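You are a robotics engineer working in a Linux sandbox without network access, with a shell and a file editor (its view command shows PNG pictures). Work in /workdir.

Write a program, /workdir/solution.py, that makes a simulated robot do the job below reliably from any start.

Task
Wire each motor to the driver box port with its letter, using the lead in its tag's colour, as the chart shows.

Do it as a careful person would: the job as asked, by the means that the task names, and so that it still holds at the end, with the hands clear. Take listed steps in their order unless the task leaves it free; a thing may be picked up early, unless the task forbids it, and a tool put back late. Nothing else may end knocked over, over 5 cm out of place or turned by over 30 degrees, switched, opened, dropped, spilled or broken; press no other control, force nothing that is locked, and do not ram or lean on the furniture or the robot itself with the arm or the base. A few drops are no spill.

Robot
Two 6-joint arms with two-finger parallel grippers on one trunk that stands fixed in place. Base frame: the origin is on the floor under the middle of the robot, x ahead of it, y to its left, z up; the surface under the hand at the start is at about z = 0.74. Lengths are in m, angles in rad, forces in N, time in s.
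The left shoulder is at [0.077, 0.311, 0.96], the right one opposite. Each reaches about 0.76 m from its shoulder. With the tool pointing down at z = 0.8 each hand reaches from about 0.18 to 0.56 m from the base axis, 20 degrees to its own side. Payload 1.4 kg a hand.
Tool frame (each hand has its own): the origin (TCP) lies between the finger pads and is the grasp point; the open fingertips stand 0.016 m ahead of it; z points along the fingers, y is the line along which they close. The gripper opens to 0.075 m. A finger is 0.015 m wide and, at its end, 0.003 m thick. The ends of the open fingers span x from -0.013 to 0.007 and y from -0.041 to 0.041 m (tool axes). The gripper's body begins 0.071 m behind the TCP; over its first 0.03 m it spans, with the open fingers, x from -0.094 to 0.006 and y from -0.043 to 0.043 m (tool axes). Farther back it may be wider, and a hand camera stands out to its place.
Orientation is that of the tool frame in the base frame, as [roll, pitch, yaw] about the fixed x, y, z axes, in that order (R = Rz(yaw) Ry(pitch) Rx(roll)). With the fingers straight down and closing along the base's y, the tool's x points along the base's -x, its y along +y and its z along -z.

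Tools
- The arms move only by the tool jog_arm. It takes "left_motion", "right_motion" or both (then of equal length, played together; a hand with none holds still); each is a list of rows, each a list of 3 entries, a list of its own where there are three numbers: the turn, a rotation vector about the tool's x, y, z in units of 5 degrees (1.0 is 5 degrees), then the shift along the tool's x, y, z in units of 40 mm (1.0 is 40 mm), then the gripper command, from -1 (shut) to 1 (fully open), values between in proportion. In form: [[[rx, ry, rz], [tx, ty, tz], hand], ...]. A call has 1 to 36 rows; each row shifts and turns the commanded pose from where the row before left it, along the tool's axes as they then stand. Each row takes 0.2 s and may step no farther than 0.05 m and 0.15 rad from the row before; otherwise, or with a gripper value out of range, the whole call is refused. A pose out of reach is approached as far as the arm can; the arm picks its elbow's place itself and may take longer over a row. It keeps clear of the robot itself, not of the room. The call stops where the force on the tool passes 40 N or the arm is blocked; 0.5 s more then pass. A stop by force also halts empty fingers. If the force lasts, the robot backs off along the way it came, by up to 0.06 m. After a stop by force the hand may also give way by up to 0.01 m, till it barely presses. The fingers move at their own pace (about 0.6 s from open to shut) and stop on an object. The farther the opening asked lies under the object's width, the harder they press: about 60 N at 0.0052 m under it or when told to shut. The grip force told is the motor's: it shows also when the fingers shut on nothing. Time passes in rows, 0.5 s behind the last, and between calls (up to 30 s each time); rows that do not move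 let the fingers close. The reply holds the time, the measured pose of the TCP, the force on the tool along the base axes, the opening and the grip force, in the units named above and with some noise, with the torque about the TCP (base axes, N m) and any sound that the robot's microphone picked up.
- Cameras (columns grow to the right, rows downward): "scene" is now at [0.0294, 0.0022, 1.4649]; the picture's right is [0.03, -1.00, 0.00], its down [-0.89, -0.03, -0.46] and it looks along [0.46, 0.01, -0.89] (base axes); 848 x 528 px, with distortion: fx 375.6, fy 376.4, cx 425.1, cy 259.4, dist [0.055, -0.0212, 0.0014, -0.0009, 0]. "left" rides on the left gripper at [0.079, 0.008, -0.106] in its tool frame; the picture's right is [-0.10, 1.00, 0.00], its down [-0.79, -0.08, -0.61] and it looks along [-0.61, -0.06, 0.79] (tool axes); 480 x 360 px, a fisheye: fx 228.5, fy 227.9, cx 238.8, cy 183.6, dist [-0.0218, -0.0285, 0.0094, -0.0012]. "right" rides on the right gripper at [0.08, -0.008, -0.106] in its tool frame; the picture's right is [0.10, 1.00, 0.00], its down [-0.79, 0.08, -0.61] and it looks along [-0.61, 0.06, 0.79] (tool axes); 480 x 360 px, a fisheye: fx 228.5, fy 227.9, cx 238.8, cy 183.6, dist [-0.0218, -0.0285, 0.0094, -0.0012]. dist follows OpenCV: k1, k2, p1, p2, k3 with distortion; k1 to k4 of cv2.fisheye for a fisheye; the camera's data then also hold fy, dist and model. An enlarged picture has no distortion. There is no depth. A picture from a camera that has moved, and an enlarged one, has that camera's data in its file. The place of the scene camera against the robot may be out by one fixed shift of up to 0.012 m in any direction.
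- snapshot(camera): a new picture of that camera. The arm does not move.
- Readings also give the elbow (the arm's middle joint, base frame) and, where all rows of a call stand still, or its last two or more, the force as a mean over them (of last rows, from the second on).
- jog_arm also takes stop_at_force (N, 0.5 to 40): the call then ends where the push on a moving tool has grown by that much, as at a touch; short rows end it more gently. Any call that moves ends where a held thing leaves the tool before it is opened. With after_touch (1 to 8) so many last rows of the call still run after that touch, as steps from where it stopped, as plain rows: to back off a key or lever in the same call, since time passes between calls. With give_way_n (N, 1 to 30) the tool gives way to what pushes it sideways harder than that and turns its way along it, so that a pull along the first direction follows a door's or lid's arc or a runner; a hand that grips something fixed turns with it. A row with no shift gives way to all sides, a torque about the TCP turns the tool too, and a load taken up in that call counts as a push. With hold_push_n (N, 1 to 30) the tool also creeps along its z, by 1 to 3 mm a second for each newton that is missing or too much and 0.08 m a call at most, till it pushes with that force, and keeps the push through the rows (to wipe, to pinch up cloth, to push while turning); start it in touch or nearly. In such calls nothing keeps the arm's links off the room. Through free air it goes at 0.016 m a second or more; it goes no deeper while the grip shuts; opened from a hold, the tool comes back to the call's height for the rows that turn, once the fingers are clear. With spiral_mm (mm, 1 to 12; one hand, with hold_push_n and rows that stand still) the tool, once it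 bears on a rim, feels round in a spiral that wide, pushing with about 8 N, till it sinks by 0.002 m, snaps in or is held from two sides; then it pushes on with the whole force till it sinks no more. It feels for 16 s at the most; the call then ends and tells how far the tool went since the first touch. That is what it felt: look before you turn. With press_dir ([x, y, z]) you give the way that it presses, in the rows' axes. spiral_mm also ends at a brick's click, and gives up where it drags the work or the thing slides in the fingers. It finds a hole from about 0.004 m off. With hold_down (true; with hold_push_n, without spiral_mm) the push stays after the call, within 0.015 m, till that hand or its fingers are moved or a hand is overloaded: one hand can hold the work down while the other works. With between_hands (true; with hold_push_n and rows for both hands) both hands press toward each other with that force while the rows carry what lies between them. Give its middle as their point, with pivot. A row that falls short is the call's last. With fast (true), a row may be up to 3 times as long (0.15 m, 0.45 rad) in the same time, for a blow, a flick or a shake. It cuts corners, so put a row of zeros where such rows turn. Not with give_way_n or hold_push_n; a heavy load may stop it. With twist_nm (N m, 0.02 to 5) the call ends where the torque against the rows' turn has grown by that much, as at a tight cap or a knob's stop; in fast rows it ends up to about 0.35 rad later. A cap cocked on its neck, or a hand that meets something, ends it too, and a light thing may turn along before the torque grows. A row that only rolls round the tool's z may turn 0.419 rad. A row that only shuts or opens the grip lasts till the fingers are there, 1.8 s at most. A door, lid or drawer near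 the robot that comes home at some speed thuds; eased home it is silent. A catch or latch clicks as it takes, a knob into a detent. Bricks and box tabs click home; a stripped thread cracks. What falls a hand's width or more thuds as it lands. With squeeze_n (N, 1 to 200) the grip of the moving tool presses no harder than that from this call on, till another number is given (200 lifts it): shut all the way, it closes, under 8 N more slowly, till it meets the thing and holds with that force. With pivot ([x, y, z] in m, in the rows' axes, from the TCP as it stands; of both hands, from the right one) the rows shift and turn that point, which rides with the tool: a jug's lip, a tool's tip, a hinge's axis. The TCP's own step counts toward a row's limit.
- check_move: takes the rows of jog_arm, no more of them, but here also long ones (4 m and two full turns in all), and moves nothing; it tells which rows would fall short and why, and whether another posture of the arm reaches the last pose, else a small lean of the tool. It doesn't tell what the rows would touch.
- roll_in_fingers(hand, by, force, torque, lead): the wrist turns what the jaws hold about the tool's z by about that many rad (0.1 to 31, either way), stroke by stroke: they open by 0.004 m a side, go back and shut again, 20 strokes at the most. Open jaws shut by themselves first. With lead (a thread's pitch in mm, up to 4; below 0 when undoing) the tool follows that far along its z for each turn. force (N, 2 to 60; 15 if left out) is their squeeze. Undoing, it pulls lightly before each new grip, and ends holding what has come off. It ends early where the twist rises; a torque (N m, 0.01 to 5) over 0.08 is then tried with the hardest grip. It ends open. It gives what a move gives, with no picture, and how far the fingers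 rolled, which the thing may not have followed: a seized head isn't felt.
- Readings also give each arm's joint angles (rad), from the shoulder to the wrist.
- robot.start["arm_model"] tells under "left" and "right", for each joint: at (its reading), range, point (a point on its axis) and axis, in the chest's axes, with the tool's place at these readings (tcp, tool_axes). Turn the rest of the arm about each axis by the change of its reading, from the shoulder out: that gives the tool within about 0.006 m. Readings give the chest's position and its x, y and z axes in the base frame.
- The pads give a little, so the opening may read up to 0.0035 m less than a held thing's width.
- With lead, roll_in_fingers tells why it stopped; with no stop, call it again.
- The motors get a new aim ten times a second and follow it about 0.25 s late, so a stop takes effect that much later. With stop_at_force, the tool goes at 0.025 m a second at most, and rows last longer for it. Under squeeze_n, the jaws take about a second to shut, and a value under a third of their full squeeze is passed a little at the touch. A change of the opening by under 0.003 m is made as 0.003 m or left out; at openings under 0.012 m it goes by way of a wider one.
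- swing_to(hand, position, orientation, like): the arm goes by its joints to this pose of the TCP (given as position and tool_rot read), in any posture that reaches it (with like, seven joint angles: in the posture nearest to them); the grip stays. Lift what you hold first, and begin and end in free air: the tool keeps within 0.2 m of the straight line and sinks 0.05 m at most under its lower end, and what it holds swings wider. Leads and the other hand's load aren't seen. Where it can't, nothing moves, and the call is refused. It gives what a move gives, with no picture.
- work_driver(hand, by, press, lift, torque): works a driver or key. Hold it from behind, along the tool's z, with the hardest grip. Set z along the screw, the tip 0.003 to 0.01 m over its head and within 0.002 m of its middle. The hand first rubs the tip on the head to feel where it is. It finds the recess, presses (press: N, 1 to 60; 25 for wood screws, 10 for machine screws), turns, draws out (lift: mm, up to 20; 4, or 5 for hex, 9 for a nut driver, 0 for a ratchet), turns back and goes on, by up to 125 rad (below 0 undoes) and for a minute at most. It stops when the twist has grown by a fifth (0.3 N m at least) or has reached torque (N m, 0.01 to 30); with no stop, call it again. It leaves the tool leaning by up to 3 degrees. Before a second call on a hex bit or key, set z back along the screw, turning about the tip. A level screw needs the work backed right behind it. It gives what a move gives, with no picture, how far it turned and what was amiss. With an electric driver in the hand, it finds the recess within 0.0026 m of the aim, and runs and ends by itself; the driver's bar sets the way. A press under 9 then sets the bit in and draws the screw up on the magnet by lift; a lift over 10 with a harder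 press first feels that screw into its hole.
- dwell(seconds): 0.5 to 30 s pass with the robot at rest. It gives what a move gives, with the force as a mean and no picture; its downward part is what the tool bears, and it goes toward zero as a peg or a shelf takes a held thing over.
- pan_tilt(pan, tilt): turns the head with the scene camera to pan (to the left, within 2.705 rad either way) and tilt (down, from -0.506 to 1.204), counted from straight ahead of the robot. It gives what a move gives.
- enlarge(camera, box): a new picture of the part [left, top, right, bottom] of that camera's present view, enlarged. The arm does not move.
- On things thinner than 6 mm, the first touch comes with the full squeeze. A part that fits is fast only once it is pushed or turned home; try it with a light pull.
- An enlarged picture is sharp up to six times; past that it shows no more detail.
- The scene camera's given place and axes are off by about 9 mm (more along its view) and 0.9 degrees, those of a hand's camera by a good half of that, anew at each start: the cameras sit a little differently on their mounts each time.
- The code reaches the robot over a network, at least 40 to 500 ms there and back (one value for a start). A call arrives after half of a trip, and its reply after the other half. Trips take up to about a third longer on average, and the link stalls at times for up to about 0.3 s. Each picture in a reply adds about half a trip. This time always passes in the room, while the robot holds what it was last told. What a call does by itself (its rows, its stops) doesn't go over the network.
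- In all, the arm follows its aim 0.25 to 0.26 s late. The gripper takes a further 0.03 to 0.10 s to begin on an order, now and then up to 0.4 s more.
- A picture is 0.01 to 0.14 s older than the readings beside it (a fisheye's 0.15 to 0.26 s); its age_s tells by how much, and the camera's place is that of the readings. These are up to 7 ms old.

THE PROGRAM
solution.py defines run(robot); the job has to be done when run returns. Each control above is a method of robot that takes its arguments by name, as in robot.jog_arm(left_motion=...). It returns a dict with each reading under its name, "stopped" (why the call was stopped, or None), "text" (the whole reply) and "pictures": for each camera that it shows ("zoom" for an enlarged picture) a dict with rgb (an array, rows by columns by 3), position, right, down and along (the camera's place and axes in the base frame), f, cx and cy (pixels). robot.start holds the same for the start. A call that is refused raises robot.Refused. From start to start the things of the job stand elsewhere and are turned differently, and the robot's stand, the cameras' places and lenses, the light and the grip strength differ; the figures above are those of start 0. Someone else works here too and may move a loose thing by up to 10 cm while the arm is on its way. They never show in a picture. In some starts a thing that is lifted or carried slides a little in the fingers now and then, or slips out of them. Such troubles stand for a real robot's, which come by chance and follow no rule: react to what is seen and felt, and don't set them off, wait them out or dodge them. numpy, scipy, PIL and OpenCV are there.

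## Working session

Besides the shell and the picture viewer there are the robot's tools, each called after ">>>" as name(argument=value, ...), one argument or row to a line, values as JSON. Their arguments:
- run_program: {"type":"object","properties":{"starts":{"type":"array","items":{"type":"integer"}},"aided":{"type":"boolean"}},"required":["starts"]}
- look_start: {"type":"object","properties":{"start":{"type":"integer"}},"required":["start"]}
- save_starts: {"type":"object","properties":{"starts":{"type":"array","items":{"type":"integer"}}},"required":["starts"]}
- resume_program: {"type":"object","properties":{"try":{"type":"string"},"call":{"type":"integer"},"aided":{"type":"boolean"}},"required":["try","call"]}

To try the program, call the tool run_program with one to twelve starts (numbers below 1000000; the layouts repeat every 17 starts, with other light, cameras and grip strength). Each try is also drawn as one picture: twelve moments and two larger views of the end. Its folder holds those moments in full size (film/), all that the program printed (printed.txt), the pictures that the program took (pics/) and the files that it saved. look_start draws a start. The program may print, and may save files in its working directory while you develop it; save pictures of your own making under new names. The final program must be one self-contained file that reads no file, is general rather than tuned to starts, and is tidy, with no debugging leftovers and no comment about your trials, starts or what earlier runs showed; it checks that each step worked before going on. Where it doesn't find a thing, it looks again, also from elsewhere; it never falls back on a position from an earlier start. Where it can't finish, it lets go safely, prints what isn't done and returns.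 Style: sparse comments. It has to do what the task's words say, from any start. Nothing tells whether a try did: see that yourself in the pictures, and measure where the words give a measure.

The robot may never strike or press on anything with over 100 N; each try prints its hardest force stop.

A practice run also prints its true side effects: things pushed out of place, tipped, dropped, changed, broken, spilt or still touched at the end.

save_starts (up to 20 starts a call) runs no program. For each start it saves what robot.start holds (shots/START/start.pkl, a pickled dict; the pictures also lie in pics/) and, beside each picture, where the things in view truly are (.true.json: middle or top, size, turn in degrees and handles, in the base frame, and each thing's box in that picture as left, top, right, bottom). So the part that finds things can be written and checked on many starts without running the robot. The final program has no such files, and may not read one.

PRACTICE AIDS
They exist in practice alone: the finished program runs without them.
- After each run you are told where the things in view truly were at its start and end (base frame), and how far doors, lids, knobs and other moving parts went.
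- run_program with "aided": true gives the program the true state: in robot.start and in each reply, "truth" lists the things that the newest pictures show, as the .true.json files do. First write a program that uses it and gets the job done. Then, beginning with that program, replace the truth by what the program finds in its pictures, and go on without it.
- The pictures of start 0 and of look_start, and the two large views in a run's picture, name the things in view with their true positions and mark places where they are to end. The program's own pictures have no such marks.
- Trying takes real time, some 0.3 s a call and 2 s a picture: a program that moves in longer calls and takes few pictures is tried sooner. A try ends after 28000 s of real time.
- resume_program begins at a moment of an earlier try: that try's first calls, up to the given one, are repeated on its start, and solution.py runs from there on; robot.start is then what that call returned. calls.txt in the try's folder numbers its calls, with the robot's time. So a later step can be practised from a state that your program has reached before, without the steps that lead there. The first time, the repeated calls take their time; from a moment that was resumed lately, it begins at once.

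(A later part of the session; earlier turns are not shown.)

```bash
cd /workdir && cat src/g_plan.py src/f_bench.py
```

```text
PICK_OPENING = 0.032
RIG_END = MOTOR_Y[0] + MOTOR_PLATE[1, 1]
LANE = -0.08  # plugs travel along the rig this far in front of it
TABLE_ROOM = np.array([(-0.21, -0.58), (0.15, 0.58)])
PLUGGING_LEANS = (40, 45, 35)
CARRYING_LEANS = PLUGGING_LEANS + (25, 10)

Carry = namedtuple("Carry", "lead hand grasp plug way socket")
Tow = namedtuple("Tow", "lead hand grip way move")


def plug_grasp(lean):
    """The tool's pose in the plug's frame. It holds the body's rear; with a lean below 0 it faces the cable."""
    yaw, x = (0, -8.5 * MM) if lean > 0 else (np.pi, 6.5 * MM)
    return pose(leaning(yaw, np.radians(abs(lean))), (x, 0, -5 * MM)) @ pose(at=-APEX)


def cable_grasp(lean):
    return pose(leaning(0, np.radians(lean)), (-2 * MM, 0, -CABLE_RADIUS)) @ pose(at=-APEX)


def hand_points(opening):
    """Points all over the fingers, the gripper's body and the camera, in the tool frame."""
    camera = np.r_[grid((0.079, 0.103), (-0.02, 0.02), (-0.138, -0.114)), [(0.009, 0, -0.075)]]
    pairs = np.array([pair for hull in hand_hulls(opening) + [camera] for pair in itertools.combinations(hull, 2)])
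    points = np.concatenate([pairs[:, 0] + share * (pairs[:, 1] - pairs[:, 0]) for share in np.linspace(0, 1, 5)])
    return points[np.unique(np.round(points / (5 * MM)), axis=0, return_index=True)[1]]


OPEN_HAND = hand_points(PICK_OPENING)


def middle_of(plugs):
    nose = np.sum([plug[:3, 0] for plug in plugs], 0)
    return flat(*np.mean([plug[:3, 3] for plug in plugs], 0), np.arctan2(nose[1], nose[0]))


def trailer(hitch, rear, stops):
    """The moves of a stiff thing that slides on its rear while its hitch is led through the stops."""
    length, first = norm((hitch - rear)[:2]), np.arctan2(*(hitch - rear)[1::-1])
    moves, now = [], hitch
    for stop in stops:
        count = int(np.ceil(norm(stop - now) / 0.03))
        for now in np.linspace(now, stop, count + 1)[1:]:
            rear = now - length * unit((now - rear) * (1, 1, 0))
            moves.append(flat(*now, wrap(np.arctan2(*(now - rear)[1::-1]) - first)) @ pose(at=-hitch))
    return moves


class Planner:
    """Chooses hands, grasps and ways from what the bench last showed."""

    def __init__(self, bench, hands):
        self.bench, self.hands = bench, hands

    def pairs(self, lead, plugs):
        """Each empty socket with its plug: left goes to left, so that the cable neither loops nor twists."""
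        across = middle_of(plugs)[:3, 1]
        return dict(zip(lead.empty, sorted(plugs, key=lambda plug: -across @ plug[:3, 3])))

    def passes(self, hand, tools):
        """Whether the hand can go through these poses and keep clear, its far parts by a wider margin."""
        steps = [between(start, end, share) for start, end in zip(tools, tools[1:])
                 for share in np.linspace(0, 1, 2 + int(gap(start, end)[0] / 0.04))[1:]]
        margins = 2 * MM + 0.07 * norm(OPEN_HAND)
        return (all(np.all(self.bench.clearance(apply(tool, OPEN_HAND)) > margins) for tool in tools[:1] + steps)
                and hand.can_reach(*tools[::-1]))

    @staticmethod
    def allowed(hand, grip, tools):
        nearer = pose(at=(-0.015, 0, 0)) @ tools[-1]
        return hand.could_go(lifted(grip, 0.1), lifted(grip, -0.012), *tools, nearer, lifted(nearer, 0.07))

    def grasps(self, plug, leans, side):
        """The hands and grasps that can see a plug and take it up, the hand on that side first."""
        for hand, lean in itertools.product(sorted(self.hands, key=lambda hand: -hand.sign * side), leans):
            tool = plug @ plug_grasp(lean)
            hidden = self.bench.hides(apply(plug, corners(PLUG_BODY)), (tool @ hand.camera)[:3, 3])
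            if not hidden and self.passes(hand, [lifted(tool, 0.05), tool]):
                yield hand, plug_grasp(lean)

    def behind_rig(self, plugs, points):
        local = self.bench.local(np.r_[points, [plug[:3, 3] for plug in plugs]])
        return np.mean((local[:, 0] > 0.02) & (np.abs(local[:, 1]) < RIG_END - 0.01)) > 0.02

    def to_lane(self, plugs, plug):
        """The way for a plug from beside the rig to the lane in front of it."""
        rig, local = self.bench.rig, self.bench.local(np.array([other[:3, 3] for other in plugs]))
        x, y, _ = self.bench.local(plug[:3, 3])
        way = [lifted(plug, 0.03)]
        if x > -0.05 and abs(y) > RIG_END - 0.02:
            outward = np.sign(y) * max(0.0, RIG_END + 0.03 - np.abs(local[local[:, 0] > -0.05, 1]).min())
            back = max(min(LANE + 0.02 - x, -0.035 - local[:, 0].max()), -0.1 - x)
            way += [pose(at=rig[:3, :3] @ (share * back, outward, 0.035)) @ plug for share in (0.3, 1)]
        return way

    def plug_in(self, lead, plugs, plug, y):
        bench, seat = self.bench, self.bench.seat(y)
        way = self.to_lane(plugs, plug)
        away = bench.local(way[-1][:3, 3])[1] - y
        if abs(away) > 0.06:
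            way.append(bench.rig @ pose(at=(LANE, y + 0.02 * np.sign(away), 0.055)))
        way.append(seat @ pose(at=(-0.045, 0, 0)))
        for hand, grasp in self.grasps(plug, PLUGGING_LEANS, seat[1, 3] + 0.3 * plug[1, 3]):
            tools = [stop @ grasp for stop in way]
            if (hand.can_reach(seat @ pose(at=(0.015, 0, 0)) @ grasp) and self.passes(hand, tools[:-1])
                    and self.allowed(hand, plug @ grasp, tools + [seat @ grasp])):
                return Carry(lead, hand, grasp, plug, way, y)
        return None

    def lay_down(self, lead, plugs, plug, wanted, leans):
        """Takes a plug along the lane to a free place as near to wanted as it can, with its nose to the rig."""
        bench = self.bench
        first = self.to_lane(plugs, plug)
        start = bench.local(first[-1][:3, 3])[1]
        side = 1 if wanted > start else -1
        spots = grid((LANE, LANE - 0.025), wanted + np.arange(-0.2, 0.061, 0.02) * side, np.radians([45, 25, 0, -25, -50]) * side)
        places = [bench.rig @ flat(x, y, PLUG_BODY[1, 2] + 1.5 * MM, yaw) for x, y, yaw in spots]
        along = grid((-0.025, 0, 0.02), [0], [0])
        taken = np.concatenate([bench.others(lead)] + [apply(other, along) for other in plugs if other is not plug])
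        room = distances([apply(place, along) for place in places], taken).min(1)
        swing = side * np.radians(45) * np.clip(abs(wanted - start) / 0.25, 0, 1) * (len(plugs) > 1)
        costs = (np.abs(spots[:, 1] - wanted) + 0.06 * np.abs(spots[:, 2] - swing) + 0.5 * (LANE - spots[:, 0])
                 + 5 * np.maximum(0.03 - room, 0))
        ways = []
        for index in np.argsort(costs)[:120]:
            place, (_, y, yaw) = places[index], spots[index]
            via = [bench.rig @ flat(LANE, start + 0.17 * side, 0.05, yaw)] if abs(y - start) > 0.2 else []
            if np.any(np.greater(gap(place, plug), (0.04, 0.6))):
                ways.append(first + via + [lifted(place, 0.04), place])
        return self.first_open(lead, plug, ways, leans)

    def first_open(self, lead, plug, ways, leans):
        """The first of these ways along which a hand can take the plug."""
        grasps = list(self.grasps(plug, leans, self.bench.local(plug[:3, 3])[1]))
        for way, (hand, grasp) in itertools.product(ways, grasps):
            tools = [stop @ grasp for stop in way]
            if hand.can_reach(tools[-1]) and self.passes(hand, tools) and self.allowed(hand, plug @ grasp, tools):
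                return Carry(lead, hand, grasp, plug, way, None)
        return None

    def loose_others(self, lead):
        return [other for other in self.bench.leads if other is not lead and not other.seated and len(other.points) > 100]

    def clasps(self, top, below):
        """The ends of top that come out from under the other lead and then lie over it, with where they come out."""
        for pivot, over in itertools.product(underpasses(top.points, below.points), underpasses(below.points, top.points)):
            for piece in pieces(np.r_[top.points, [over]]):
                if distances(pivot, piece) < 0.012 and distances(over, piece) < MM:
                    self.bench.find_plugs(top)
                    yield from ((len(piece), top, below, plug, pivot) for plug in top.plugs
                                if distances(apply(plug, (-0.024, 0, 0)), piece) < 6 * MM)

    def unclasp(self, lead):
        """Where two loose leads are twisted round each other, lifts the upper plug over, into the other's bend."""
        found = [clasp for other in self.loose_others(lead) for clasp in (*self.clasps(lead, other), *self.clasps(other, lead))]
        if not found:
            return None
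        _, top, below, plug, pivot = min(found, key=lambda clasp: clasp[0])
        length, (dx, dy, _) = norm(plug[:3, 3] - pivot), plug[:3, 3] - pivot
        options = []
        for share, yaw in grid(np.linspace(0.6, 1, 5), np.arctan2(dy, dx) + np.radians(np.arange(-80, 81, 4))):
            place = flat(*pivot[:2], TABLE_Z + PLUG_BODY[1, 2] + 1.5 * MM, yaw) @ pose(at=(share * length, 0, 0))
            body = apply(place, grid((-0.03, -0.015, 0, 0.02), [0], [0]))
            room = min(distances(body, self.bench.others(top)).min(), self.bench.distance_to_rig(body).min() - 0.01, 0.025)
            if depths(body[:3], below.points).min() > 0 and room > 8 * MM:
                options.append((room - 0.03 * abs(share - 0.85), [lifted(plug, 0.025), lifted(place, 0.025), place]))
        ways = [way for _, way in sorted(options, key=lambda option: -option[0])[:20]]
        return self.first_open(top, plug, ways, CARRYING_LEANS)

    def holds_down(self, lead, other):
        """Whether a plug of the other lead lies inside this one's bend, with its cable leading out beneath."""
        if not underpasses(other.points, lead.points):
            return False
        self.bench.find_plugs(other)
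        return any(depths(plug[None, :3, 3], lead.points)[0] > 0 for plug in other.plugs)

    def step_over(self, lead):
        """Walks a lead inward by its two plugs in turn, so that it is lifted off another and does not drag it."""
        plugs, leans = lead.plugs, CARRYING_LEANS
        hooked = any(other.asides and self.holds_down(lead, other) for other in self.loose_others(lead))
        if not hooked or len(plugs) < 2 or self.behind_rig(plugs, lead.points):
            return None
        inward = -np.sign(self.bench.local(middle_of(plugs)[:3, 3])[1])
        outer, inner = sorted(plugs, key=lambda plug: inward * self.bench.local(plug[:3, 3])[1])
        behind, ahead = (self.bench.local(plug[:3, 3])[1] for plug in (outer, inner))
        if abs(ahead - behind) < 0.11:
            return self.lay_down(lead, plugs, inner, ahead + 0.13 * inward, leans)
        return self.lay_down(lead, plugs, outer, ahead - 0.07 * inward, leans)

    def by_plug(self, lead, plugs, points):
        """The next move with a plug in the hand, or None. The port comes first, once the other plug is past it."""
        if len(plugs) != len(lead.empty) or self.behind_rig(plugs, points):
            return None
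        pairs, leans = self.pairs(lead, plugs), CARRYING_LEANS
        y, side = lead.port if lead.port in pairs else lead.motor, np.sign(lead.motor - lead.port)
        if len(pairs) > 1 and (self.bench.local(pairs[lead.motor][:3, 3])[1] - y) * side < 0.025:
            return self.lay_down(lead, plugs, pairs[lead.motor], y + 0.06 * side, leans)
        in_front = self.bench.local(pairs[y][:3, 3])[0] < 0
        return (self.plug_in(lead, plugs, pairs[y], y)
                or self.lay_down(lead, plugs, pairs[y], y, leans + (-10, -25) * bool(in_front)))

    def push_again(self, lead, y):
        """The move for a plug that sits in its socket but is not home."""
        plug = self.bench.seat(y) @ pose(at=(-4 * MM, 0, 0))
        for hand in sorted(self.hands, key=lambda hand: -hand.sign * plug[1, 3]):
            if hand.can_reach(plug @ plug_grasp(40)):
                return Carry(lead, hand, plug_grasp(40), plug, [], y)
        return None

    def grips(self, lead):
        """Hands and tool poses on the cable, best first: at its bend, or behind its last loose plug."""
        bench, found = self.bench, []
        ends = [plug[:3, 3] for plug in lead.plugs] or lead.points[[np.argmax(bench.local(lead.points)[:, 0])]]
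        frames = strands(lead.points)
        spots = np.array([frame[:3, 3] for frame in frames]).reshape(-1, 3)
        spans, room = distances(spots, ends), distances(spots, bench.others(lead))
        wanted = 0.055 if lead.seated else np.max(spans, initial=0, where=spans < 0.2)
        for frame, span, free in zip(frames, spans, room):
            for yaw, lean in itertools.product((0, np.pi), (15, 25, 35)):
                askew = abs(wrap(heading(frame) + yaw - heading(bench.rig)))
                if span > 0.035 and abs(span - wanted) < 0.08 and askew < 1.8:
                    cost = abs(span - wanted) + 4 * max(0.0, 0.028 - free) + 0.001 * lean + 0.02 * askew
                    found.append((cost, frame @ flat(0, 0, 0, yaw) @ cable_grasp(lean)))
        for (_, tool), hand in itertools.product(sorted(found, key=lambda item: item[0]), self.hands):
            hidden = bench.hides(apply(tool, [APEX]), (lifted(tool, 0.035) @ hand.camera)[:3, 3])
            if hand.sign * tool[1, 3] > -0.15 and not hidden and self.passes(hand, [lifted(tool, 0.06), tool]):
                yield hand, tool

    def tracks(self, lead, hitch, rear, keep_off):
        """Ways to tow the lead to open ground and out of the outline keep_off, as (cost, moves), best first."""
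        bench, found = self.bench, []
        rot, others = bench.rig[:3, :3], cKDTree(bench.others(lead)[:, :2])
        ends = np.array([plug[:3, 3] for plug in lead.plugs] or [rear])
        loose = np.r_[ends, lead.points[distances(lead.points, ends) < norm(hitch - rear) + 0.03][::25]]
        outward = rot[:, 1] * np.sign(bench.local(hitch)[1])
        for out, length, angle in grid((0, 0.06, 0.12), (0.05, 0.09, 0.13, 0.17, 0.21, 0.26), np.radians(np.arange(0, 360, 20))):
            direction = rot @ (np.cos(angle), np.sin(angle), 0)
            stops = [hitch + out * outward, hitch + out * outward + length * direction]
            goal = bench.local(stops[-1])[:2]
            tethered = any(norm(goal - (-0.04, y)) > 0.24 for y in lead.seated)
            if tethered or np.any((goal < TABLE_ROOM[0]) | (goal > TABLE_ROOM[1])) or direction @ unit(hitch - rear) < -0.3:
                continue
            moves = trailer(hitch, rear, stops)
            trail, after = np.concatenate([apply(move, ends) for move in moves[1:]]), apply(moves[-1], loose)
            ahead = bench.local(trail[-len(ends):])[:, 0]
            cost = out + length + 8 * max(0.0, 0.02 - bench.distance_to_rig(trail).min())
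            cost += 4 * max(0.0, 0.045 - bench.distance_to_rig(trail[-len(ends):]).min())
            cost += 4 * max(0.0, -0.15 - ahead.min()) + 3 * max(0.0, ahead.max() - 0.02)
            cost += 5 * max(0.0, 0.025 - others.query(after[:, :2])[0].min(initial=1))
            if keep_off is None:
                cost += 5 * max(0.0, 0.018 - others.query(trail[:, :2])[0].min(initial=1))
            else:
                cost += 8 * max(0.0, 0.03 + depths(after, keep_off).max())
                cost += 4 * max(0.0, RIG_END + 0.05 - (bench.local(after)[:, 1] * np.sign(lead.motor)).min())
            found.append((cost, moves))
        return sorted(found, key=lambda item: item[0])[:25]

    def tows(self, lead, keep_off=None):
        """Tows that can be made, best first."""
        tried, found = [], []
        for hand, grip in self.grips(lead) if len(lead.points) > 100 else ():
            if any(np.all(np.less(gap(grip, other), (0.02, 0.3))) for other in tried):
                continue
            hitch = apply(grip, APEX)
            rear = middle_of(lead.plugs)[:3, 3] if lead.plugs else lead.points[np.argmax(distances(lead.points, [hitch]))]
            raised = lifted(turned_about(rear, 0.25 * np.cross(unit(hitch - rear), UP)) @ grip, 0.005)
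            for cost, moves in self.tracks(lead, hitch, rear, keep_off):
                way = [move @ raised for move in moves] + [lifted(moves[-1] @ grip, 0.003)]
                found.append((cost + 0.02 * len(tried), Tow(lead, hand, grip, way, moves[-1])))
            tried.append(grip)
            if len(tried) > 8:
                break
        for _, tow in sorted(found, key=lambda item: item[0]):
            if self.passes(tow.hand, [tow.grip] + tow.way[::2] + tow.way[-1:]):
                yield tow

    def by_cable(self, lead, keep_off=None):
        """A tow that leaves the plugs where they can be taken up, if there is one among the best."""
        others = []
        for tow in itertools.islice(self.tows(lead, keep_off), 30):
            plugs = [tow.move @ plug for plug in lead.plugs]
            if keep_off is None and len(plugs) == len(lead.empty) and not self.by_plug(lead, plugs, apply(tow.move, lead.points)):
                others.append(tow)
            elif self.allowed(tow.hand, tow.grip, tow.way):
                return tow
        return next((tow for tow in others if self.allowed(tow.hand, tow.grip, tow.way)), None)

    def make_room(self, move):
        """A tow that takes aside a loose lead which this move would drag along, or None."""
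        bench, lead = self.bench, move.lead
        y = np.median(bench.local(lead.points)[:, 1]) if len(lead.points) else 0.0
        if lead.seated or abs(y) < RIG_END - 0.05:
            return None
        swept = np.r_[lead.points, apply(bench.rig, [(-0.1, np.sign(y) * 0.2, 0)])]
        if isinstance(move, Tow):
            swept = np.r_[swept, apply(move.move, lead.points)]
        for other in self.loose_others(lead):
            if np.sum(depths(other.points, swept) > 2 * MM) > 25 and other.asides < (1 if self.holds_down(lead, other) else 2):
                other.asides += 1
                bench.find_plugs(other)
                return self.by_cable(other, swept)
        return None

    def next_move(self, lead):
        if lead.stuck:
            return self.push_again(lead, lead.stuck[0])
        self.bench.find_plugs(lead)
        if not lead.seated and lead.untangles < 6 and len(lead.points) > 100:
            move = self.unclasp(lead) or self.step_over(lead)
            if move:
                lead.untangles += 1
                return move
        ways = [lambda: self.by_plug(lead, lead.plugs, lead.points), lambda: self.by_cable(lead)]
        if lead.misses % 3 == 2:
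            ways.reverse()
        move = ways[0]() or ways[1]()
        return move and (self.make_room(move) or move)
TABLE_Z = 0.74
HEAD_POSES = ((0.0, 1.03), (0.25, 0.95), (-0.25, 0.95), (0.0, 0.8))
TABLE_HALVES = [grid((-0.3, 0.32), ys, [0]) for ys in ((-0.06, 0.66), (-0.66, 0.06))]


class Lead:
    """One connection to make: its two sockets, by their y on the rig, and what was last seen of its lead."""

    def __init__(self, colour, letter, motor, port):
        self.colour, self.letter, self.motor, self.port = colour, letter, motor, port
        self.snapped, self.seated, self.stuck = set(), [], []
        self.plugs, self.points = [], np.zeros((0, 3))
        self.changes_side = None
        self.moves = self.misses = self.asides = self.untangles = 0

    @property
    def empty(self):
        return [y for y in sorted((self.motor, self.port), reverse=True) if y not in self.seated]


class Bench:
    """The table as the head camera shows it. The rig's place in that picture defines the true frame."""

    def __init__(self, robot):
        self.robot = robot
        self.rig, self.leads = None, []
        self.head_turns = 0

    def picture(self, points=None):
        if points is None:
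            view = View(self.robot.snapshot(camera="scene")["pictures"]["scene"])
        else:
            view = View(self.robot.enlarge(camera="scene", box=pixel_box(self.lens, points))["pictures"]["zoom"])
        view.camera = self.correction @ view.camera
        return view

    def find_rig(self, pan, tilt):
        self.robot.pan_tilt(pan=pan, tilt=tilt)
        self.correction = np.eye(4)
        self.lens = self.picture()
        leeway = [0.02] * 5 + [0.05]
        guess = box_candidates(self.lens, TABLE_Z)[0]
        view = self.picture(apply(guess, grid((-0.03, 0.1), (-0.28, 0.28), (0, 0.07))))
        fit = fit_model([view], RigModel(), guess, leeway)
        ports, motors, colours = read_labels([view], fit.frame)
        model = RigModel(ports)
        fit = fit_model([view], model, fit.frame, leeway)
        note('rig', show(fit.frame), '%.2f %d' % (fit.share, fit.support), ports, motors, colours)  #D
        if fit.share < 0.55:
            return False
        if self.rig is None:
            self.rig, self.model = flat(*fit.frame[:2, 3], TABLE_Z, heading(fit.frame)), model
            self.leads = [Lead(colour, letter, y, PORT_Y[ports.index(letter)])
                          for colour, letter, y in zip(colours, motors, MOTOR_Y)]
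        self.correction = self.rig @ inverse(fit.frame)
        self.lens.camera = self.correction @ self.lens.camera
        return True

    def look_anew(self):
        """Turns the head to its next pose that shows the rig."""
        for _ in HEAD_POSES:
            self.head_turns += 1
            if self.find_rig(*HEAD_POSES[(self.head_turns - 1) % len(HEAD_POSES)]):
                return True
        return False

    def seat(self, y):
        return self.rig @ pose(at=(-PLUG_BODY[1, 0], y, SOCKET_Z))

    def local(self, points):
        return apply(inverse(self.rig), points)

    def solids(self):
        """Boxes in the rig's frame: the rig and the plugs that sit in it, with the start of their cables."""
        stub = np.array([(-50, -8, 25), (0, 8, 42)]) * MM
        return np.array(list(RIG_SOLIDS) + [at_y(stub, y) for lead in self.leads for y in lead.seated + lead.stuck])

    def hide_rig(self, view):
        for solid in self.solids():
            block(view, apply(self.rig, corners(solid)), 1.5 * MM)

    def hide_chart(self, view):
        """Blocks the large pale things in the view; returns the part of the table that they cover."""
        pale = ((view.layer("white") > 1.3 * GREY) & (view.blocked < 0.01)).astype(np.uint8)
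        pale = cv2.morphologyEx(pale, cv2.MORPH_CLOSE, np.ones((17, 17), np.uint8))
        pale = cv2.morphologyEx(pale, cv2.MORPH_OPEN, np.ones((19, 19), np.uint8))
        view.blocked[cv2.dilate(pale, np.ones((5, 5), np.uint8)) > 0] = 1
        rows, columns = np.nonzero(pale[::5, ::5])
        points = on_level(view, 5 * np.c_[columns, rows], TABLE_Z) if len(rows) else np.zeros((0, 3))
        return points[self.local(points)[:, 0] > BOX[1, 0] - 0.02]

    def survey(self):
        self.views = [self.picture(apply(self.rig, half)) for half in TABLE_HALVES]
        for lead in self.leads:
            taken = [y for y in (lead.motor, lead.port) if self.shows_plug(lead.colour, self.seat(y))]
            home = [y for y in taken if self.shortfall(lead.colour, y) < (2.0 if y in lead.snapped else 1.4) * MM]
            if len(home) > len(lead.seated):
                lead.moves = 0
            lead.seated, lead.stuck = home, [y for y in taken if y not in home]
        for view in self.views:
            self.hide_rig(view)
        self.chart = cKDTree(np.concatenate([self.hide_chart(view) for view in self.views])[:, :2])
        for lead in self.leads:
            points = np.concatenate([coloured_points(view.only(lead.colour), lead.colour, TABLE_Z + CABLE_RADIUS)
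                                     for view in self.views])
            lead.points, lead.plugs = without_specks(points[self.local(points)[:, 0] < 0.3]), []

    def view_of(self, frame):
        return min(self.views, key=lambda view: norm(view.project(frame[:3, 3]) - view.size / 2))

    def shows_plug(self, colour, plug):
        view = self.view_of(plug)
        top = apply(plug, grid(np.arange(-9, 8, 2) * MM, (-4 * MM, 0, 4 * MM), [PLUG_BODY[1, 2]]))
        share = sample(view.tint(colour), view.project(top)).mean()
        if 0.2 < share < 0.9: note('seated?', colour, share)  #D
        return share > 0.5

    def shortfall(self, colour, y):
        """How far a plug that sits in its socket stands short of home."""
        view = self.view_of(self.seat(y))
        rig = fit_model([view], self.model, self.rig, [0.002] * 3 + [0.005] * 3, stages=(1.4, 1)).frame
        seat = rig @ inverse(self.rig) @ self.seat(y)
        fit = fit_plug(view.only(colour), colour, [seat @ pose(at=(-2 * MM, 0, 0))], [0.005, 0.003, 0.0003, 0.02, 0.02, 0.15])
        if (inverse(seat) @ fit.frame)[0, 3] < -1.4 * MM: note('short', colour, y, show(inverse(seat) @ fit.frame), fit.share)  #D
        return -(inverse(seat) @ fit.frame)[0, 3]

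    def find_plugs(self, lead):
        leeway = [0.01, 0.01, 0.0005, 0.02, 0.02, 0.2]
        fits = [fit for view in self.views for fit in find_plugs(view.only(lead.colour), lead.colour, TABLE_Z, leeway)]
        lead.plugs = []
        for fit in sorted(fits, key=lambda fit: -fit.votes):
            if len(lead.plugs) < len(lead.empty) and all(gap(fit.frame, plug)[0] > 0.011 for plug in lead.plugs):
                lead.plugs.append(flat(*fit.frame[:2, 3], TABLE_Z + PLUG_BODY[1, 2], heading(fit.frame)))
                note('plug', lead.colour, show(inverse(self.rig) @ fit.frame), '%.2f %.2f' % (fit.share, fit.agreement))  #D

    def others(self, lead):
        return np.concatenate([other.points for other in self.leads if other is not lead])

    def distance_to_rig(self, points):
        solids, local = self.solids(), self.local(points)[:, None]
        return norm(np.maximum(np.maximum(solids[:, 0] - local, local - solids[:, 1]), 0)).min(1)

    def clearance(self, points):
        """How near each point comes to the rig, its plugs or the chart."""
        return np.minimum(self.distance_to_rig(points), self.chart.query(points[:, :2])[0] - 0.008)

    def hides(self, points, eye):
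        return hidden_by(self.solids(), self.local(points), self.local(eye), -3 * MM).any()
```

```bash
cd /workdir && cat src/0_head.py src/e_hand.py src/d_leads.py
```

```text
"""Wires each motor to the driver box port with its letter, using the lead in its tag's colour."""
import copy
import itertools
from collections import namedtuple
from contextlib import suppress

import cv2
import numpy as np
from scipy.ndimage import gaussian_filter1d
from scipy.sparse.csgraph import connected_components
from scipy.spatial import ConvexHull, cKDTree
from scipy.spatial.transform import Rotation

PIXEL_ORIGIN = 0.5
JOINTS = [0, 1, 3, 4, 5, 6]
STIFFNESS = np.array([80.0, 80.0, 80.0, 10.0, 10.0, 10.0])  # N m per rad
DOWNWARD = np.diag([-1.0, 1.0, -1.0])


class Setback(Exception):
    """A step did not go as planned, so the scene has to be looked at anew."""


def leaning(yaw, lean):
    """The tool pointing down and forward by lean, with its camera behind it."""
    return turn([0, 0, yaw]) @ turn([0, -lean, 0]) @ DOWNWARD


def lifted(frame, height):
    return pose(at=(0, 0, height)) @ frame


def between(start, end, share):
    rot = start[:3, :3] @ turn(share * turn_of(start[:3, :3].T @ end[:3, :3]))
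    return pose(rot, start[:3, 3] + share * (end[:3, 3] - start[:3, 3]))


def gap(start, end):
    return norm(end[:3, 3] - start[:3, 3]), norm(turn_of(start[:3, :3].T @ end[:3, :3]))


class Arm:
    def __init__(self, start, side):
        model = start["arm_model"][side]
        chest = pose(np.array(start["chest axes"]).T, start["chest position"])
        self.home = np.array(model["at"])[JOINTS]
        self.limits = np.array(model["range"])[JOINTS]
        self.points = apply(chest, np.array(model["point"])[JOINTS])
        self.axes = unit(np.array(model["axis"])[JOINTS] @ chest[:3, :3].T)
        self.tool = chest @ pose(turn(turn_of(np.array(model["tool_axes"]).T)), model["tcp"])

    def forward(self, angles):
        frame, points, axes = np.eye(4), [], []
        for point, axis, rot in zip(self.points, self.axes, turn(self.axes * (angles - self.home)[:, None])):
            points.append(apply(frame, point))
            axes.append(frame[:3, :3] @ axis)
            frame = frame @ pose(rot, point - rot @ point)
        return frame @ self.tool, np.array(points), np.array(axes)

    def solve(self, target, angles=None):
        """Joint angles for a tool pose, or None where it is out of reach."""
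        if angles is None:
            toward = target[:2, 3] - self.points[0, :2]
            swing = np.arctan2(toward[1], toward[0]) * self.axes[0, 2]
            angles = np.array([swing, 0.6, 1.8, 0.4, 1.57, 0.0])
        for _ in range(25):
            frame, points, axes = self.forward(angles)
            miss = np.r_[target[:3, 3] - frame[:3, 3], 0.3 * turn_of(target[:3, :3] @ frame[:3, :3].T)]
            if norm(miss) < 2e-5:
                return angles
            jacobian = np.r_[np.cross(axes, frame[:3, 3] - points).T, 0.3 * axes.T]
            change = jacobian.T @ np.linalg.solve(jacobian @ jacobian.T + 1e-5 * np.eye(6), miss)
            angles = np.clip(angles + change * min(1.0, 0.6 / np.abs(change).max()), *self.limits.T)
        return None

    def ease(self, target):
        """How far (rad) the pose keeps from the joints' ends and a stretched elbow; below 0 out of reach."""
        angles = self.solve(target)
        if angles is None:
            return -1.0
        room = np.minimum(angles - self.limits[:, 0], self.limits[:, 1] - angles)
        return float(min(3 * room.min(), angles[2] - 0.35))


class Hand:
    """One arm. Poses given to it are true ones; its readings are off by offset and skew."""

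    def __init__(self, robot, side):
        self.robot, self.side = robot, side
        self.sign = 1 if side == "left" else -1
        self.arm = Arm(robot.start, side)
        self.read(robot.start)
        self.aim = self.sensed.copy()
        self.order = min(self.opening, FULL_OPENING)
        self.camera = inverse(self.sensed) @ camera_pose(robot.start["pictures"][side])
        self.offset, self.skew, self.lag = np.zeros(3), np.eye(3), np.zeros(3)
        self.held, self.strayed = None, False
        self.rest = pose(leaning(0, 0.3), (0.2, self.sign * 0.53, 1.0))
        self.gate = pose(leaning(0, 0.2), (0.37, self.sign * 0.33, 0.94))
        self.lens = View(robot.start["pictures"][side])

    def read(self, reply):
        self.reply = reply
        rot = Rotation.from_euler("xyz", reply[self.side + "_tool_rot"]).as_matrix()
        self.sensed = pose(rot, reply[self.side + "_position"])
        self.opening = reply[self.side + "_gripper_width"]

    @property
    def tool(self):
        return pose(self.sensed[:3, :3] @ self.skew, self.sensed[:3, 3] + self.offset)

    def as_read(self, tool):
        return pose(tool[:3, :3] @ self.skew.T, tool[:3, 3] - self.offset)

    def learn(self, tool):
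        """Takes in the tool's true pose as a picture showed it."""
        self.skew = self.sensed[:3, :3].T @ tool[:3, :3]
        self.offset = tool[:3, 3] - self.sensed[:3, 3]

    def rows(self, aims):
        grip = float(np.clip(2 * self.order / FULL_OPENING - 1, -1, 1))
        steps = [inverse(start) @ end for start, end in zip([self.aim] + aims, aims)]
        return {self.side + "_motion": [[(turn_of(step[:3, :3]) / np.radians(5)).tolist(), (step[:3, 3] / 0.04).tolist(), grip]
                                        for step in steps]}

    def jog(self, aims, may_stop=False):
        """Plays a row for each aim, or several where one would be too long; returns what was heard."""
        steps, heard = [], ""
        for start, aim in zip([self.aim] + aims, aims):
            count = max(1, int(np.ceil(np.max(np.divide(gap(start, aim), (0.049, 0.145))))))
            steps += [between(start, aim, (i + 1) / count) for i in range(count)]
        for first in range(0, len(steps), 36):
            batch = steps[first:first + 36]
            reply = self.robot.jog_arm(**self.rows(batch))
            self.read(reply)
            self.aim, heard = batch[-1], heard + str(reply.get("heard", ""))
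            if reply["stopped"] or "out of reach" in reply["text"]:
                self.read(self.robot.dwell(seconds=0.6))
                self.aim, self.lag, self.strayed = self.sensed, np.zeros(3), True
                if may_stop:
                    break
                raise Setback(f"the {self.side} arm did not get there: {reply['stopped'] or 'out of reach'}")
        return heard

    def round_body(self, tool):
        """The stops between the hand's rest and a pose that keep the arm off the trunk."""
        return [self.gate] if self.sign * tool[1, 3] < 0.3 else []

    def could_go(self, *tools):
        """Asks the robot whether the hand can go from rest through these poses and back."""
        aims = [self.as_read(tool) for tool in (*self.round_body(tools[0]), *tools, *self.round_body(tools[-1]), self.rest)]
        try:
            return "fall short" not in self.robot.check_move(**self.rows(aims))["text"]
        except self.robot.Refused:
            return False

    def park(self):
        if gap(self.sensed, self.rest)[0] > 0.05:
            with suppress(Setback):
                self.move(lifted(self.tool, max(0.0, TABLE_Z + 0.1 - self.tool[2, 3])), *self.round_body(self.tool), self.rest)
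        if self.strayed:
            self.read(self.robot.swing_to(hand=self.side, position=self.rest[:3, 3].tolist(),
                                          orientation=Rotation.from_matrix(self.rest[:3, :3]).as_euler("xyz").tolist(),
                                          like=np.insert(self.arm.solve(self.rest), 2, 0).tolist()))
            self.strayed = bool(self.reply["stopped"])
            self.aim = self.sensed if self.strayed else self.rest

    def move(self, *tools, speed=0.24, may_stop=False):
        """Goes through true tool poses on straight lines, starting and ending gently."""
        stops = [self.aim] + [self.as_read(tool) for tool in tools]
        lengths = [max(shift / (0.2 * speed), angle / min(0.14, 0.8 * speed), 1e-6)
                   for shift, angle in itertools.starmap(gap, zip(stops, stops[1:]))]
        marks = np.r_[0, np.cumsum(lengths)]
        count = int(np.ceil(marks[-1] + (1.5 if marks[-1] > 1 else 0)))
        pace = np.minimum(np.minimum(np.arange(count), np.arange(count)[::-1]) * 0.4 + 0.45, 1)
        aims = []
        for mark in np.cumsum(pace) / pace.sum() * marks[-1]:
            leg = min(np.searchsorted(marks, mark), len(lengths)) - 1
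            aims.append(between(stops[leg], stops[leg + 1], (mark - marks[leg]) / lengths[leg]))
        self.lag = np.zeros(3)
        self.jog(aims, may_stop)
        if self.strayed:  # after a stop, only a rest in free air tells where the command lies
            self.aim = self.sensed

    def creep(self, tool, tolerance=np.inf):
        """A short step, with the command led by as much as the soft joints have stayed behind."""
        for _ in range(4):
            goal = pose(at=self.lag) @ self.as_read(tool)
            count = int(gap(self.aim, goal)[0] / 0.015) + 1
            self.jog([between(self.aim, goal, (i + 1) / count) for i in range(count)])
            miss = tool[:3, 3] - self.tool[:3, 3]
            self.lag = np.clip(self.lag + 0.75 * miss, -0.012, 0.012)
            if norm(miss) < tolerance:
                break

    def pressing(self, tool, force, point):
        """The aim at which the joints, bent by a force at point, leave the tool in its pose."""
        angles = self.arm.solve(self.as_read(tool))
        if angles is None:
            raise Setback("the socket is out of reach")
        _, points, axes = self.arm.forward(angles)
        torques = np.cross(axes, point - self.offset - points) @ force
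        return pose(at=self.lag) @ self.arm.forward(angles + torques / STIFFNESS)[0]

    def set_opening(self, opening):
        self.order = opening
        self.jog([self.aim], may_stop=True)

    def can_reach(self, *tools):
        return all(self.arm.ease(self.as_read(tool)) > 0.12 for tool in tools)

    def view(self, picture):
        view = View(picture, self.tool @ self.camera)
        for hull in hand_hulls(self.opening):
            block(view, apply(self.tool, hull), 0.8 * MM)
        return view

    def look(self):
        return self.view(self.robot.snapshot(camera=self.side)["pictures"][self.side])

    def look_closely(self, point, half_width):
        self.lens.camera = self.tool @ self.camera
        middle = np.clip(self.lens.project(point), 60, self.lens.size - 60)
        half = np.clip(half_width * self.lens.focal[0] / norm(point - self.lens.eye), 30, 120)
        box = np.r_[np.maximum(middle - half, 0), np.minimum(middle + half, self.lens.size)]
        return self.view(self.robot.enlarge(camera=self.side, box=[int(v) for v in box])["pictures"]["zoom"])

    def find_fingers(self):
        """Corrects the camera's place on the tool from where it sees the fingertips."""
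        view = self.look_closely(apply(self.tool, APEX), self.opening / 2 + 0.025)
        view.camera, view.blocked = self.camera, 0 * view.blocked
        parts = [(finger_edges(self.opening), "grey")]
        toward = unit(APEX - view.eye)
        across = unit(np.cross(toward, FRONT))
        shifts = grid(np.arange(-20, 21, 2), np.arange(-13, 14), np.arange(-13, 14)) * MM
        frame = best_shift(view, parts, np.eye(4), shifts @ [toward, across, np.cross(toward, across)], 0.7 * MM)
        fit = fit_model([view], lambda eye: parts, frame, [0.01] * 3 + [0.004] * 3, stages=(2, 1.4, 1, 1))
        if fit.share > 0.7:
            self.camera = inverse(fit.frame) @ self.camera
        return fit.share > 0.7
class Patch:
    """The pixels around a place where a plug may be, for judging poses by the colours they predict."""

    def __init__(self, view, colour, centre):
        self.eye = view.eye
        across = unit(np.cross(centre - view.eye, view.camera[:3, 1]))
        steps = np.arange(-30, 30.1, 1.2) * MM
        points = centre + grid(steps, steps) @ [across, np.cross(unit(centre - view.eye), across)]
        pixels = view.project(points)
        self.rays, self.seen = unit(points - view.eye), view.sees(pixels, 0)
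        tint, rgb = sample(view.tint(colour), pixels), sample(view.rgb, pixels)
        pale = np.clip((rgb.min(1) / GREY - 1.0) / 0.3, 0, 1)
        dark = np.clip((0.8 - rgb.max(1) / GREY) / 0.25, 0, 1)
        self.votes = (2 * np.c_[tint, pale, dark, tint] - 1) * (1, 1.5, 1.5, 0.7) * self.seen[:, None]

    def match(self, plug):
        """The sum of the votes for a plug in that pose, and the share of its pixels that agree."""
        hits = ray_hits([PLUG_BODY, PLUG_NOSE, PLUG_CONE, PLUG_TAIL], apply(inverse(plug), self.eye), self.rays @ plug[:3, :3])
        covered = np.isfinite(hits.min(1)) & self.seen
        votes = self.votes[covered, hits[covered].argmin(1)]
        return float(votes.sum()), float(np.sum(votes > 0) / max(len(votes), 40))


def on_level(view, pixels, z):
    rays = view.rays(pixels)
    return view.eye + rays * ((z - view.eye[2]) / np.minimum(rays[:, 2], -0.02))[:, None]


def thick_spots(view, colour, z):
    """The middles, at height z, of the patches of a colour that are too thick to be cable."""
    mask = ((view.tint(colour) > 0.5) & (view.blocked < 0.01)).astype(np.uint8)
    if not len(rows):
        return np.zeros((0, 3))
    pixels = np.c_[columns, rows]
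    size = norm(on_level(view, pixels, z) - view.eye) / view.focal[0]
    width = 2 * int(4.5 * MM / np.median(size)) + 1
    bridged = cv2.morphologyEx(mask, cv2.MORPH_CLOSE, np.ones((width, width), np.uint8)) & (view.blocked > 0.01)
    filled = cv2.morphologyEx(mask | bridged, cv2.MORPH_CLOSE, np.ones((3, 3), np.uint8))
    cores = np.zeros_like(mask)
    cores[rows, columns] = (cv2.distanceTransform(filled, cv2.DIST_L2, 5)[rows, columns] - 0.5) * size > 3.7 * MM
    cores = cv2.morphologyEx(cores, cv2.MORPH_CLOSE, np.ones((width, width), np.uint8)) & (cores | bridged)
    _, labels, stats, _ = cv2.connectedComponentsWithStats(cores)
    middles = []
    for label in np.argsort(-stats[1:, cv2.CC_STAT_AREA])[:8] + 1:
        core = np.argwhere(labels == label)[:, ::-1]
        middles.append(core.mean(0))
        along = (core - core.mean(0)) @ np.linalg.svd(core - core.mean(0), full_matrices=False)[2][0]
        if np.ptp(along) * norm(on_level(view, core[:1], z) - view.eye) > 0.025 * view.focal[0]:  # two plugs that touch
            middles += [core[along > 0].mean(0), core[along < 0].mean(0)]
    return on_level(view, np.array(middles), z) if middles else np.zeros((0, 3))


def fit_plug(view, colour, guesses, leeway):
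    """Refines the guesses that match best; returns the best fit, with its match as agreement."""
    patch = Patch(view, colour, guesses[0][:3, 3])
    model, fits = PlugModel(colour), []
    for guess in sorted(guesses, key=lambda plug: -patch.match(plug)[0])[:3]:
        across = unit(np.cross(guess[:3, 3] - view.eye, UP))
        steps = np.arange(-5, 5.1, 0.7) * MM
        shifts = grid(steps, steps) @ [across, np.cross(UP, across)]
        guess = best_shift(view, model(apply(inverse(guess), view.eye)), guess, shifts, 0.7 * MM)
        fit = fit_model([view], model, guess, leeway)
        fit.votes, fit.agreement = patch.match(fit.frame)
        fits.append(fit)
    return max(fits, key=lambda fit: fit.votes * (0.5 + fit.share))


def lying_poses(middle, table_z):
    """A plug flat on the table, on its broad or its narrow side, in every direction."""
    return [flat(*middle[:2], table_z + height, yaw) @ pose(turn([roll, 0, 0]))
            for roll, height in ((0, PLUG_BODY[1, 2]), (np.pi / 2, PLUG_BODY[1, 1]))
            for yaw in np.radians(np.arange(0, 360, 12))]


def find_plugs(view, colour, table_z, leeway):
    """The plugs of a colour that lie on the table, the surest first."""
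    spots = thick_spots(view, colour, table_z + PLUG_BODY[1, 2])
    fits = [fit_plug(view, colour, lying_poses(spot, table_z), leeway) for spot in spots]
    found = []
    for fit in sorted(fits, key=lambda fit: -fit.agreement - fit.share):
        if fit.agreement > 0.75 and fit.share > 0.5 and all(gap(fit.frame, other.frame)[0] > 0.011 for other in found):
            found.append(fit)
    return found


def plug_near(view, colour, expected):
    """The plug that lies about as expected, though it may be propped up by its cable; or None."""
    z = expected[2, 3]
    spots = [spot for spot in thick_spots(view, colour, z) if norm(spot - expected[:3, 3]) < 0.035]
    tilts = [pose(Rotation.from_euler("xyz", angles, degrees=True).as_matrix())
             for angles in grid((-25, 0, 25), (-12, 0, 12, 24), (-12, 0, 12))]
    found = []
    for spot in sorted(spots, key=lambda spot: norm(spot - expected[:3, 3]))[:3]:
        level = flat(*spot, heading(expected))
        found.append(fit_plug(view, colour, [level], [0.01] * 3 + [0.08, 0.08, 0.2]))
        if found[-1].share < 0.85 or found[-1].agreement < 0.88:
            found.append(fit_plug(view, colour, [level @ tilt for tilt in tilts], [0.01] * 3 + [0.2] * 3))
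    return max((fit for fit in found if fit.share > 0.55 and fit.agreement > 0.7), default=None,
               key=lambda fit: fit.share + fit.agreement - np.dot(gap(fit.frame, expected), (5, 0.2)))


def coloured_points(view, colour, z):
    """Where the view shows a colour, if that lies at height z; about one point in each square millimetre."""
    rows, columns = np.nonzero((view.tint(colour) > 0.5) & (view.blocked < 0.01))
    if not len(rows):
        return np.zeros((0, 3))
    points = on_level(view, np.c_[columns, rows], z)
    return points[np.unique(np.round(points[:, :2] / MM), axis=0, return_index=True)[1]]


def pieces(points, link=4.5 * MM, least=15):
    """The connected groups of more than so many points."""
    if not len(points):
        return []
    tree = cKDTree(points)
    groups = connected_components(tree.sparse_distance_matrix(tree, link))[1]
    return [points[groups == group] for group in np.flatnonzero(np.bincount(groups) > least)]


def without_specks(points):
    """Drops small lone groups, as come up where two other colours meet."""
    return np.concatenate(pieces(points, 5 * MM, 70) + [points[:0]])


def distances(points, others):
    """How far each point lies from the nearest of others, seen from above."""
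    points = np.asarray(points, float)
    if not len(others):
        return np.full(points.shape[:-1], np.inf)
    return cKDTree(np.asarray(others)[:, :2]).query(points[..., :2])[0]


def underpasses(points, over):
    """The places where a cable is broken in the picture because another lies across it."""
    found = []
    for pair in itertools.combinations(pieces(points), 2):
        ends = np.array([piece[np.argmin(distances(piece, rest))] for piece, rest in (pair, pair[::-1])])
        if norm(ends[0] - ends[1]) < 0.022 and distances(ends.mean(0), over) < 3.5 * MM:
            found.append(ends.mean(0))
    return found


def depths(points, outline):
    """How far each point lies inside the convex hull of outline, seen from above; below 0 outside."""
    sides = ConvexHull(outline[:, :2], qhull_options="QJ").equations
    return -(points[:, :2] @ sides[:, :2].T + sides[:, 2]).max(1)


def strands(points):
    """Frames on the cable's middle line, with x along it, wherever the points form one thin line."""
    if not len(points):
        return []
    tree, found = cKDTree(points), []
    for seed in points[np.unique(np.round(points[:, :2] / (5 * MM)), axis=0, return_index=True)[1]]:
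        near = points[tree.query_ball_point(seed, 9 * MM)]
        if len(near) < 18:
            continue
        spread, axes = np.linalg.eigh(np.cov(near[:, :2].T))
        if spread[0] < (2.1 * MM) ** 2 and spread[1] > (4 * MM) ** 2:
            found.append(flat(*near.mean(0), np.arctan2(axes[1, 1], axes[0, 1])))
    return found
```

```bash
cd /workdir && N=60 python3 exp/brief.py 030_start112 | cut -c1-200 | head -70; cat exp/t7.py exp/t9.py exp/t14.py exp/brief.py exp/L.sh
```

```text
030_start112 
#17 26s TOW green r  (-31,-306,-160°)>(-132,-448,-109°)
#32 54s TOW red r  (69,-305,172°)>(-128,-377,164°)
#46 78s TOW red r  (-129,-378,160°)>(-155,-336,142°)
#60 101s TOW red r  (-146,-292,-149°)>(-138,-244,-169°)
#74 124s CARRY red r None (14,-290,-62°)>(-80,79,45°)
#90 152s TOW red r  (-138,-56,-118°)>(-163,-13,-143°)
#105 181s CARRY red r 0.019 (-62,-106,-69°)>(-58,19,0°) t(-2,-4) 11N:-7/-19 t(0,0) 11N:0S/-2
#163 259s TOW yellow l  (-89,332,175°)>(-195,572,107°)
#178 287s TOW blue l  (35,330,-178°)>(-34,448,-174°)
#192 313s TOW blue l  (-42,432,-167°)>(-142,349,-122°)
#206 339s CARRY blue l None (15,292,50°)>(-80,-19,-45°)
#222 369s CARRY blue r None (-88,-9,-22°)>(-80,-119,0°)
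#238 396s TOW blue l  (-145,38,99°)>(-192,56,100°)
#252 423s CARRY blue r -0.019 (-61,120,77°)>(-58,-19,0°) t(0,0) 11N:0S/-2
#286 473s CARRY red l 0.22 (-63,78,9°)>(-58,220,0°) [298:heard: pop] t(-1,0) 11N:0S/-2
#329 528s !!332 the blue lead is out of sight or reach 
#334 532s !!337 the blue lead is out of sight or reach 
#339 539s TOW blue l  (-49,246,116°)>(-1,323,103°) seated?red 0.686554
#352 568s !!355 the blue lead is out of sight or reach  seated?red 0.689199
#357 574s !!360 the blue lead is out of sight or reach  seated?red 0.689355
#362 582s !!365 the blue lead is out of sight or reach  seated?red 0.666735
#367 588s TOW blue l  (-5,275,100°)>(64,333,90°)
#380 618s TOW blue l  (51,268,80°)>(76,311,86°) !!387 the fingers missed the blue cable 
#394 646s CARRY yellow l 0.057 (-107,429,-46°)>(-58,57,0°) t(-1,0) 11N:-1S/-3
#428 694s CARRY yellow r 0.1420 (-131,268,72°)>(-58,142,0°) t(1,-3) 11N:-9/-14 t(2,-2) 11N:-8/-18 t(0,-1) 11N:-4/-8 15N:0S/-3 seated?red 0.779864
#504 797s CARRY green r -0.057 (14,-394,14°)>(-58,-57,0°) t(0,0) 11N:0S/-1 seated?red 0.780180
#544 850s CARRY green r -0.142 (-112,-259,-67°)>(-58,-142,0°) t(-1,0) 11N:-1S/-2 seated?red 0.780081
#580 898s !!583 the blue lead is out of sight or reach  seated?red 0.786120
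#585 903s !!588 the blue lead is out of sight or reach  seated?red 0.780921
#590 911s !!593 the blue lead is out of sight or reach  seated?red 0.789856
#595 918s !!598 the blue lead is out of sight or reach  seated?red 0.782248
#600 925s !!603 the blue lead is out of sight or reach  seated?red 0.777875
#605 931s !!608 the blue lead is out of sight or reach  seated?red 0.781379
#610 938s !!613 the blue lead is out of sight or reach  seated?red 0.786458
#615 946s !!618 the blue lead is out of sight or reach  seated?red 0.778582
#620 952s 
exec(open('/workdir/exp/offline.py').read())
# usage: t7.py run:ck[:colour] ... -> what the planner would do (pale: predicted lead after a tow)
note=lambda *a:None
ims=[]
for a in sys.argv[1:]:
    run,n,*col=a.split(':'); J=job_at(run,int(n)); J.bench.survey(); ways=[]; after=[]
    todo=[l for l in J.bench.leads if l.empty]; R=inverse(J.bench.rig)
    f=lambda T:'(%d,%d,%d)'%(*(R@T)[:2,3]*1000,np.degrees(heading(R@T)))
    for l in ([l for l in todo if l.colour in col] if col else [min(todo,key=J.urgency)]):
        t=time.time(); m=J.planner.next_move(l)
        if isinstance(m,Tow): s='TOW %s %s %s>%s'%(m.lead.colour,m.hand.side,f(m.grip),f(m.way[-1])); ways.append([m.grip]+m.way); after.append((m.lead.colour,apply(m.move,m.lead.points)))
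        elif m: s='CARRY %s %s lean %d %s %s>%s'%(m.lead.colour,m.hand.side,round(np.degrees(np.arcsin(m.grasp[0,2]))),m.socket,f(m.plug),f((m.way or [m.plug])[-1])); ways.append([m.plug]+m.way)
        else: s='none'
        print(a[4:],l.colour,len(l.plugs),s,'%.1fs'%(time.time()-t))
    im=draw(J,ways,size=2.2)
    for c,pts in after:
        for x,y,_ in J.bench.local(pts[::6]): cv2.circle(im,(int((0.66-y)*1000/2.2),int((0.32-x)*1000/2.2)),0,tuple(int(255-(255-v)*0.6) for v in RGB[c]))
    cv2.putText(im,a[4:],(3,35),0,0.45,(0,0,0)); ims.append(im[20:262])
tile(ims,'tmp/a.png',2)
exec(open('/workdir/exp/offline.py').read())
# usage: t9.py run:ck ... -> top view of the surveys
ims=[]
for a in sys.argv[1:]:
    run,n=a.split(':'); J=job_at(run,int(n)); J.bench.survey()
    for l in J.bench.leads:
        if l.empty: J.bench.find_plugs(l)
    ims.append(draw(J,size=2))
tile(ims,'tmp/a.png',2)
exec(open('/workdir/exp/offline.py').read())
import re
note=lambda *a:None
# t14.py run:ck ... : state before (pale) and after (strong) the step at that checkpoint, with the logged way
ims=[]
for a in sys.argv[1:]:
    run,n=a.split(':'); n=int(n); cks=sorted(int(f.split('/')[-1][:-4]) for f in glob.glob(f'/workdir/runs/{run}/ck/*.pkl')); m=cks[cks.index(n)+1]
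    A,B=job_at(run,n),job_at(run,m)
    line=[l for l in open(f'/workdir/runs/{run}/log.txt') if re.match(r'\[(\d+) \S+ (TOW|CARRY)',l) and n<=int(l[1:].split()[0])<m]
    way=[]
    if line:
        v=np.array([[float(x) for x in g.split()] for g in re.findall(r'\[([-\d\. ]+)\]',line[0])]); way=[A.bench.rig@flat(*v[i]/1000,np.radians(v[i+1][2]+(180 if 'TOW' in line[0] else 0))) for i in range(0,len(v),2)]
    for J in (A,B):
        for l in J.bench.leads: l.plugs=[]
    a_,b_=draw(A,size=2),draw(B,[way] if way else [],size=2)
    im=np.where((b_<250).any(2,keepdims=True),b_,(255-(255-a_.astype(int))*0.3)).astype('u1')
    y=A.bench.local(way[0][:3,3])[1] if way else 0
    im=np.ascontiguousarray(im[20:290,:330] if y>0.2 else im[20:290,330:] if y<-0.2 else im[20:290,165:495]); cv2.putText(im,a[4:],(3,12),0,0.45,(0,0,0)); ims.append(im)
tile(ims,'tmp/a.png',4)
import sys,re
# brief.py run_startS [from [to]]: compact log
run=sys.argv[1]; lo=int(sys.argv[2]) if len(sys.argv)>2 else 0; hi=int(sys.argv[3]) if len(sys.argv)>3 else 1e9
out=''
for l in open(f'/workdir/runs/{run}/log.txt'):
    m=re.match(r'\[(\d+) (\d+)s\] +(\S+) ?(.*)',l)
    if not m: continue
    n,t,k,r=m.groups()
    if not lo<=int(n)<=hi: continue
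    nums=lambda s:[round(float(v)) for v in re.findall(r'-?\d+\.?\d*',s)]
    if k=='CHECKPOINT': out+=f'\n#{n} {t}s'
    elif k in('CARRY','TOW'):
        w=r.split(' ',3 if k=='CARRY' else 2); v=nums(w[-1]); out+=f" {k} {w[0]} {w[1][0]} {w[2][:6] if k=='CARRY' else ''} ({v[0]},{v[1]},{v[5]}°)>({v[-6]},{v[-5]},{v[-1]}°)"
    elif k=='SETBACK': out+=f' !!{n} {r[:60]}'
    elif k=='pushed': v=nums(r); out+=f" {v[3]}N:{v[0]}"+('S' if r.endswith('True') else '')+('(stop)' if 'stop' in r else '')
    elif k=='touched': v=nums(r); out+=f" t({v[1]},{v[2]})"
    elif k=='short': out+=f' short {r[:28]}'
    elif k=='pulled': out+=f"/{nums(r)[0]}"
    elif k=='wiggled': out+=f" w{nums(r)[0]}"
    elif k=='seated?': out+=f' seated?{r[:12]}'
    elif k=='SAYS':
        for x in eval(r):
            if not x.startswith(('stops so far','heard: snap')): out+=f' [{n}:{x[:90]}]'
    elif k not in('plug','rig','wide','offset','held','place','near','before','seen','cable','gripped','SAYS','check'): out+=f' {k} {r[:80]}'
lines=out.split('\n'); N=int(__import__('os').environ.get('N',16))
if __import__('os').environ.get('BAD'): lines=[l for l in lines if re.search(r'!!|\[|seated|short|TOW|15N|stop|t\(.*t\(',l)]+lines[-1:]
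print(run,'\n'.join(l[:230] for l in lines[:N]), '...(%d more)'%(len(lines)-N) if len(lines)>N else '')
L () 
{ 
    awk -v a=$2 -v b=$3 '{n=substr($1,2)+0; if(n>=a&&n<=b) print}' runs/$1/log.txt | grep -v "stops so far: [0-9]*, the hardest at [0-9]* N.\]$" | cut -c1-${4:-150}
}
```

```bash
cd /workdir && python3 exp/t14.py 030_start112:178 030_start112:192 030_start112:206 030_start112:222 030_start112:238 030_start112:252 030_start112:286 030_start112:339 >/dev/null 2>&1; ls -la tmp/a.png
```

```text
-rw-r--r-- 1 agent agent 28511 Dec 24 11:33 tmp/a.png
```

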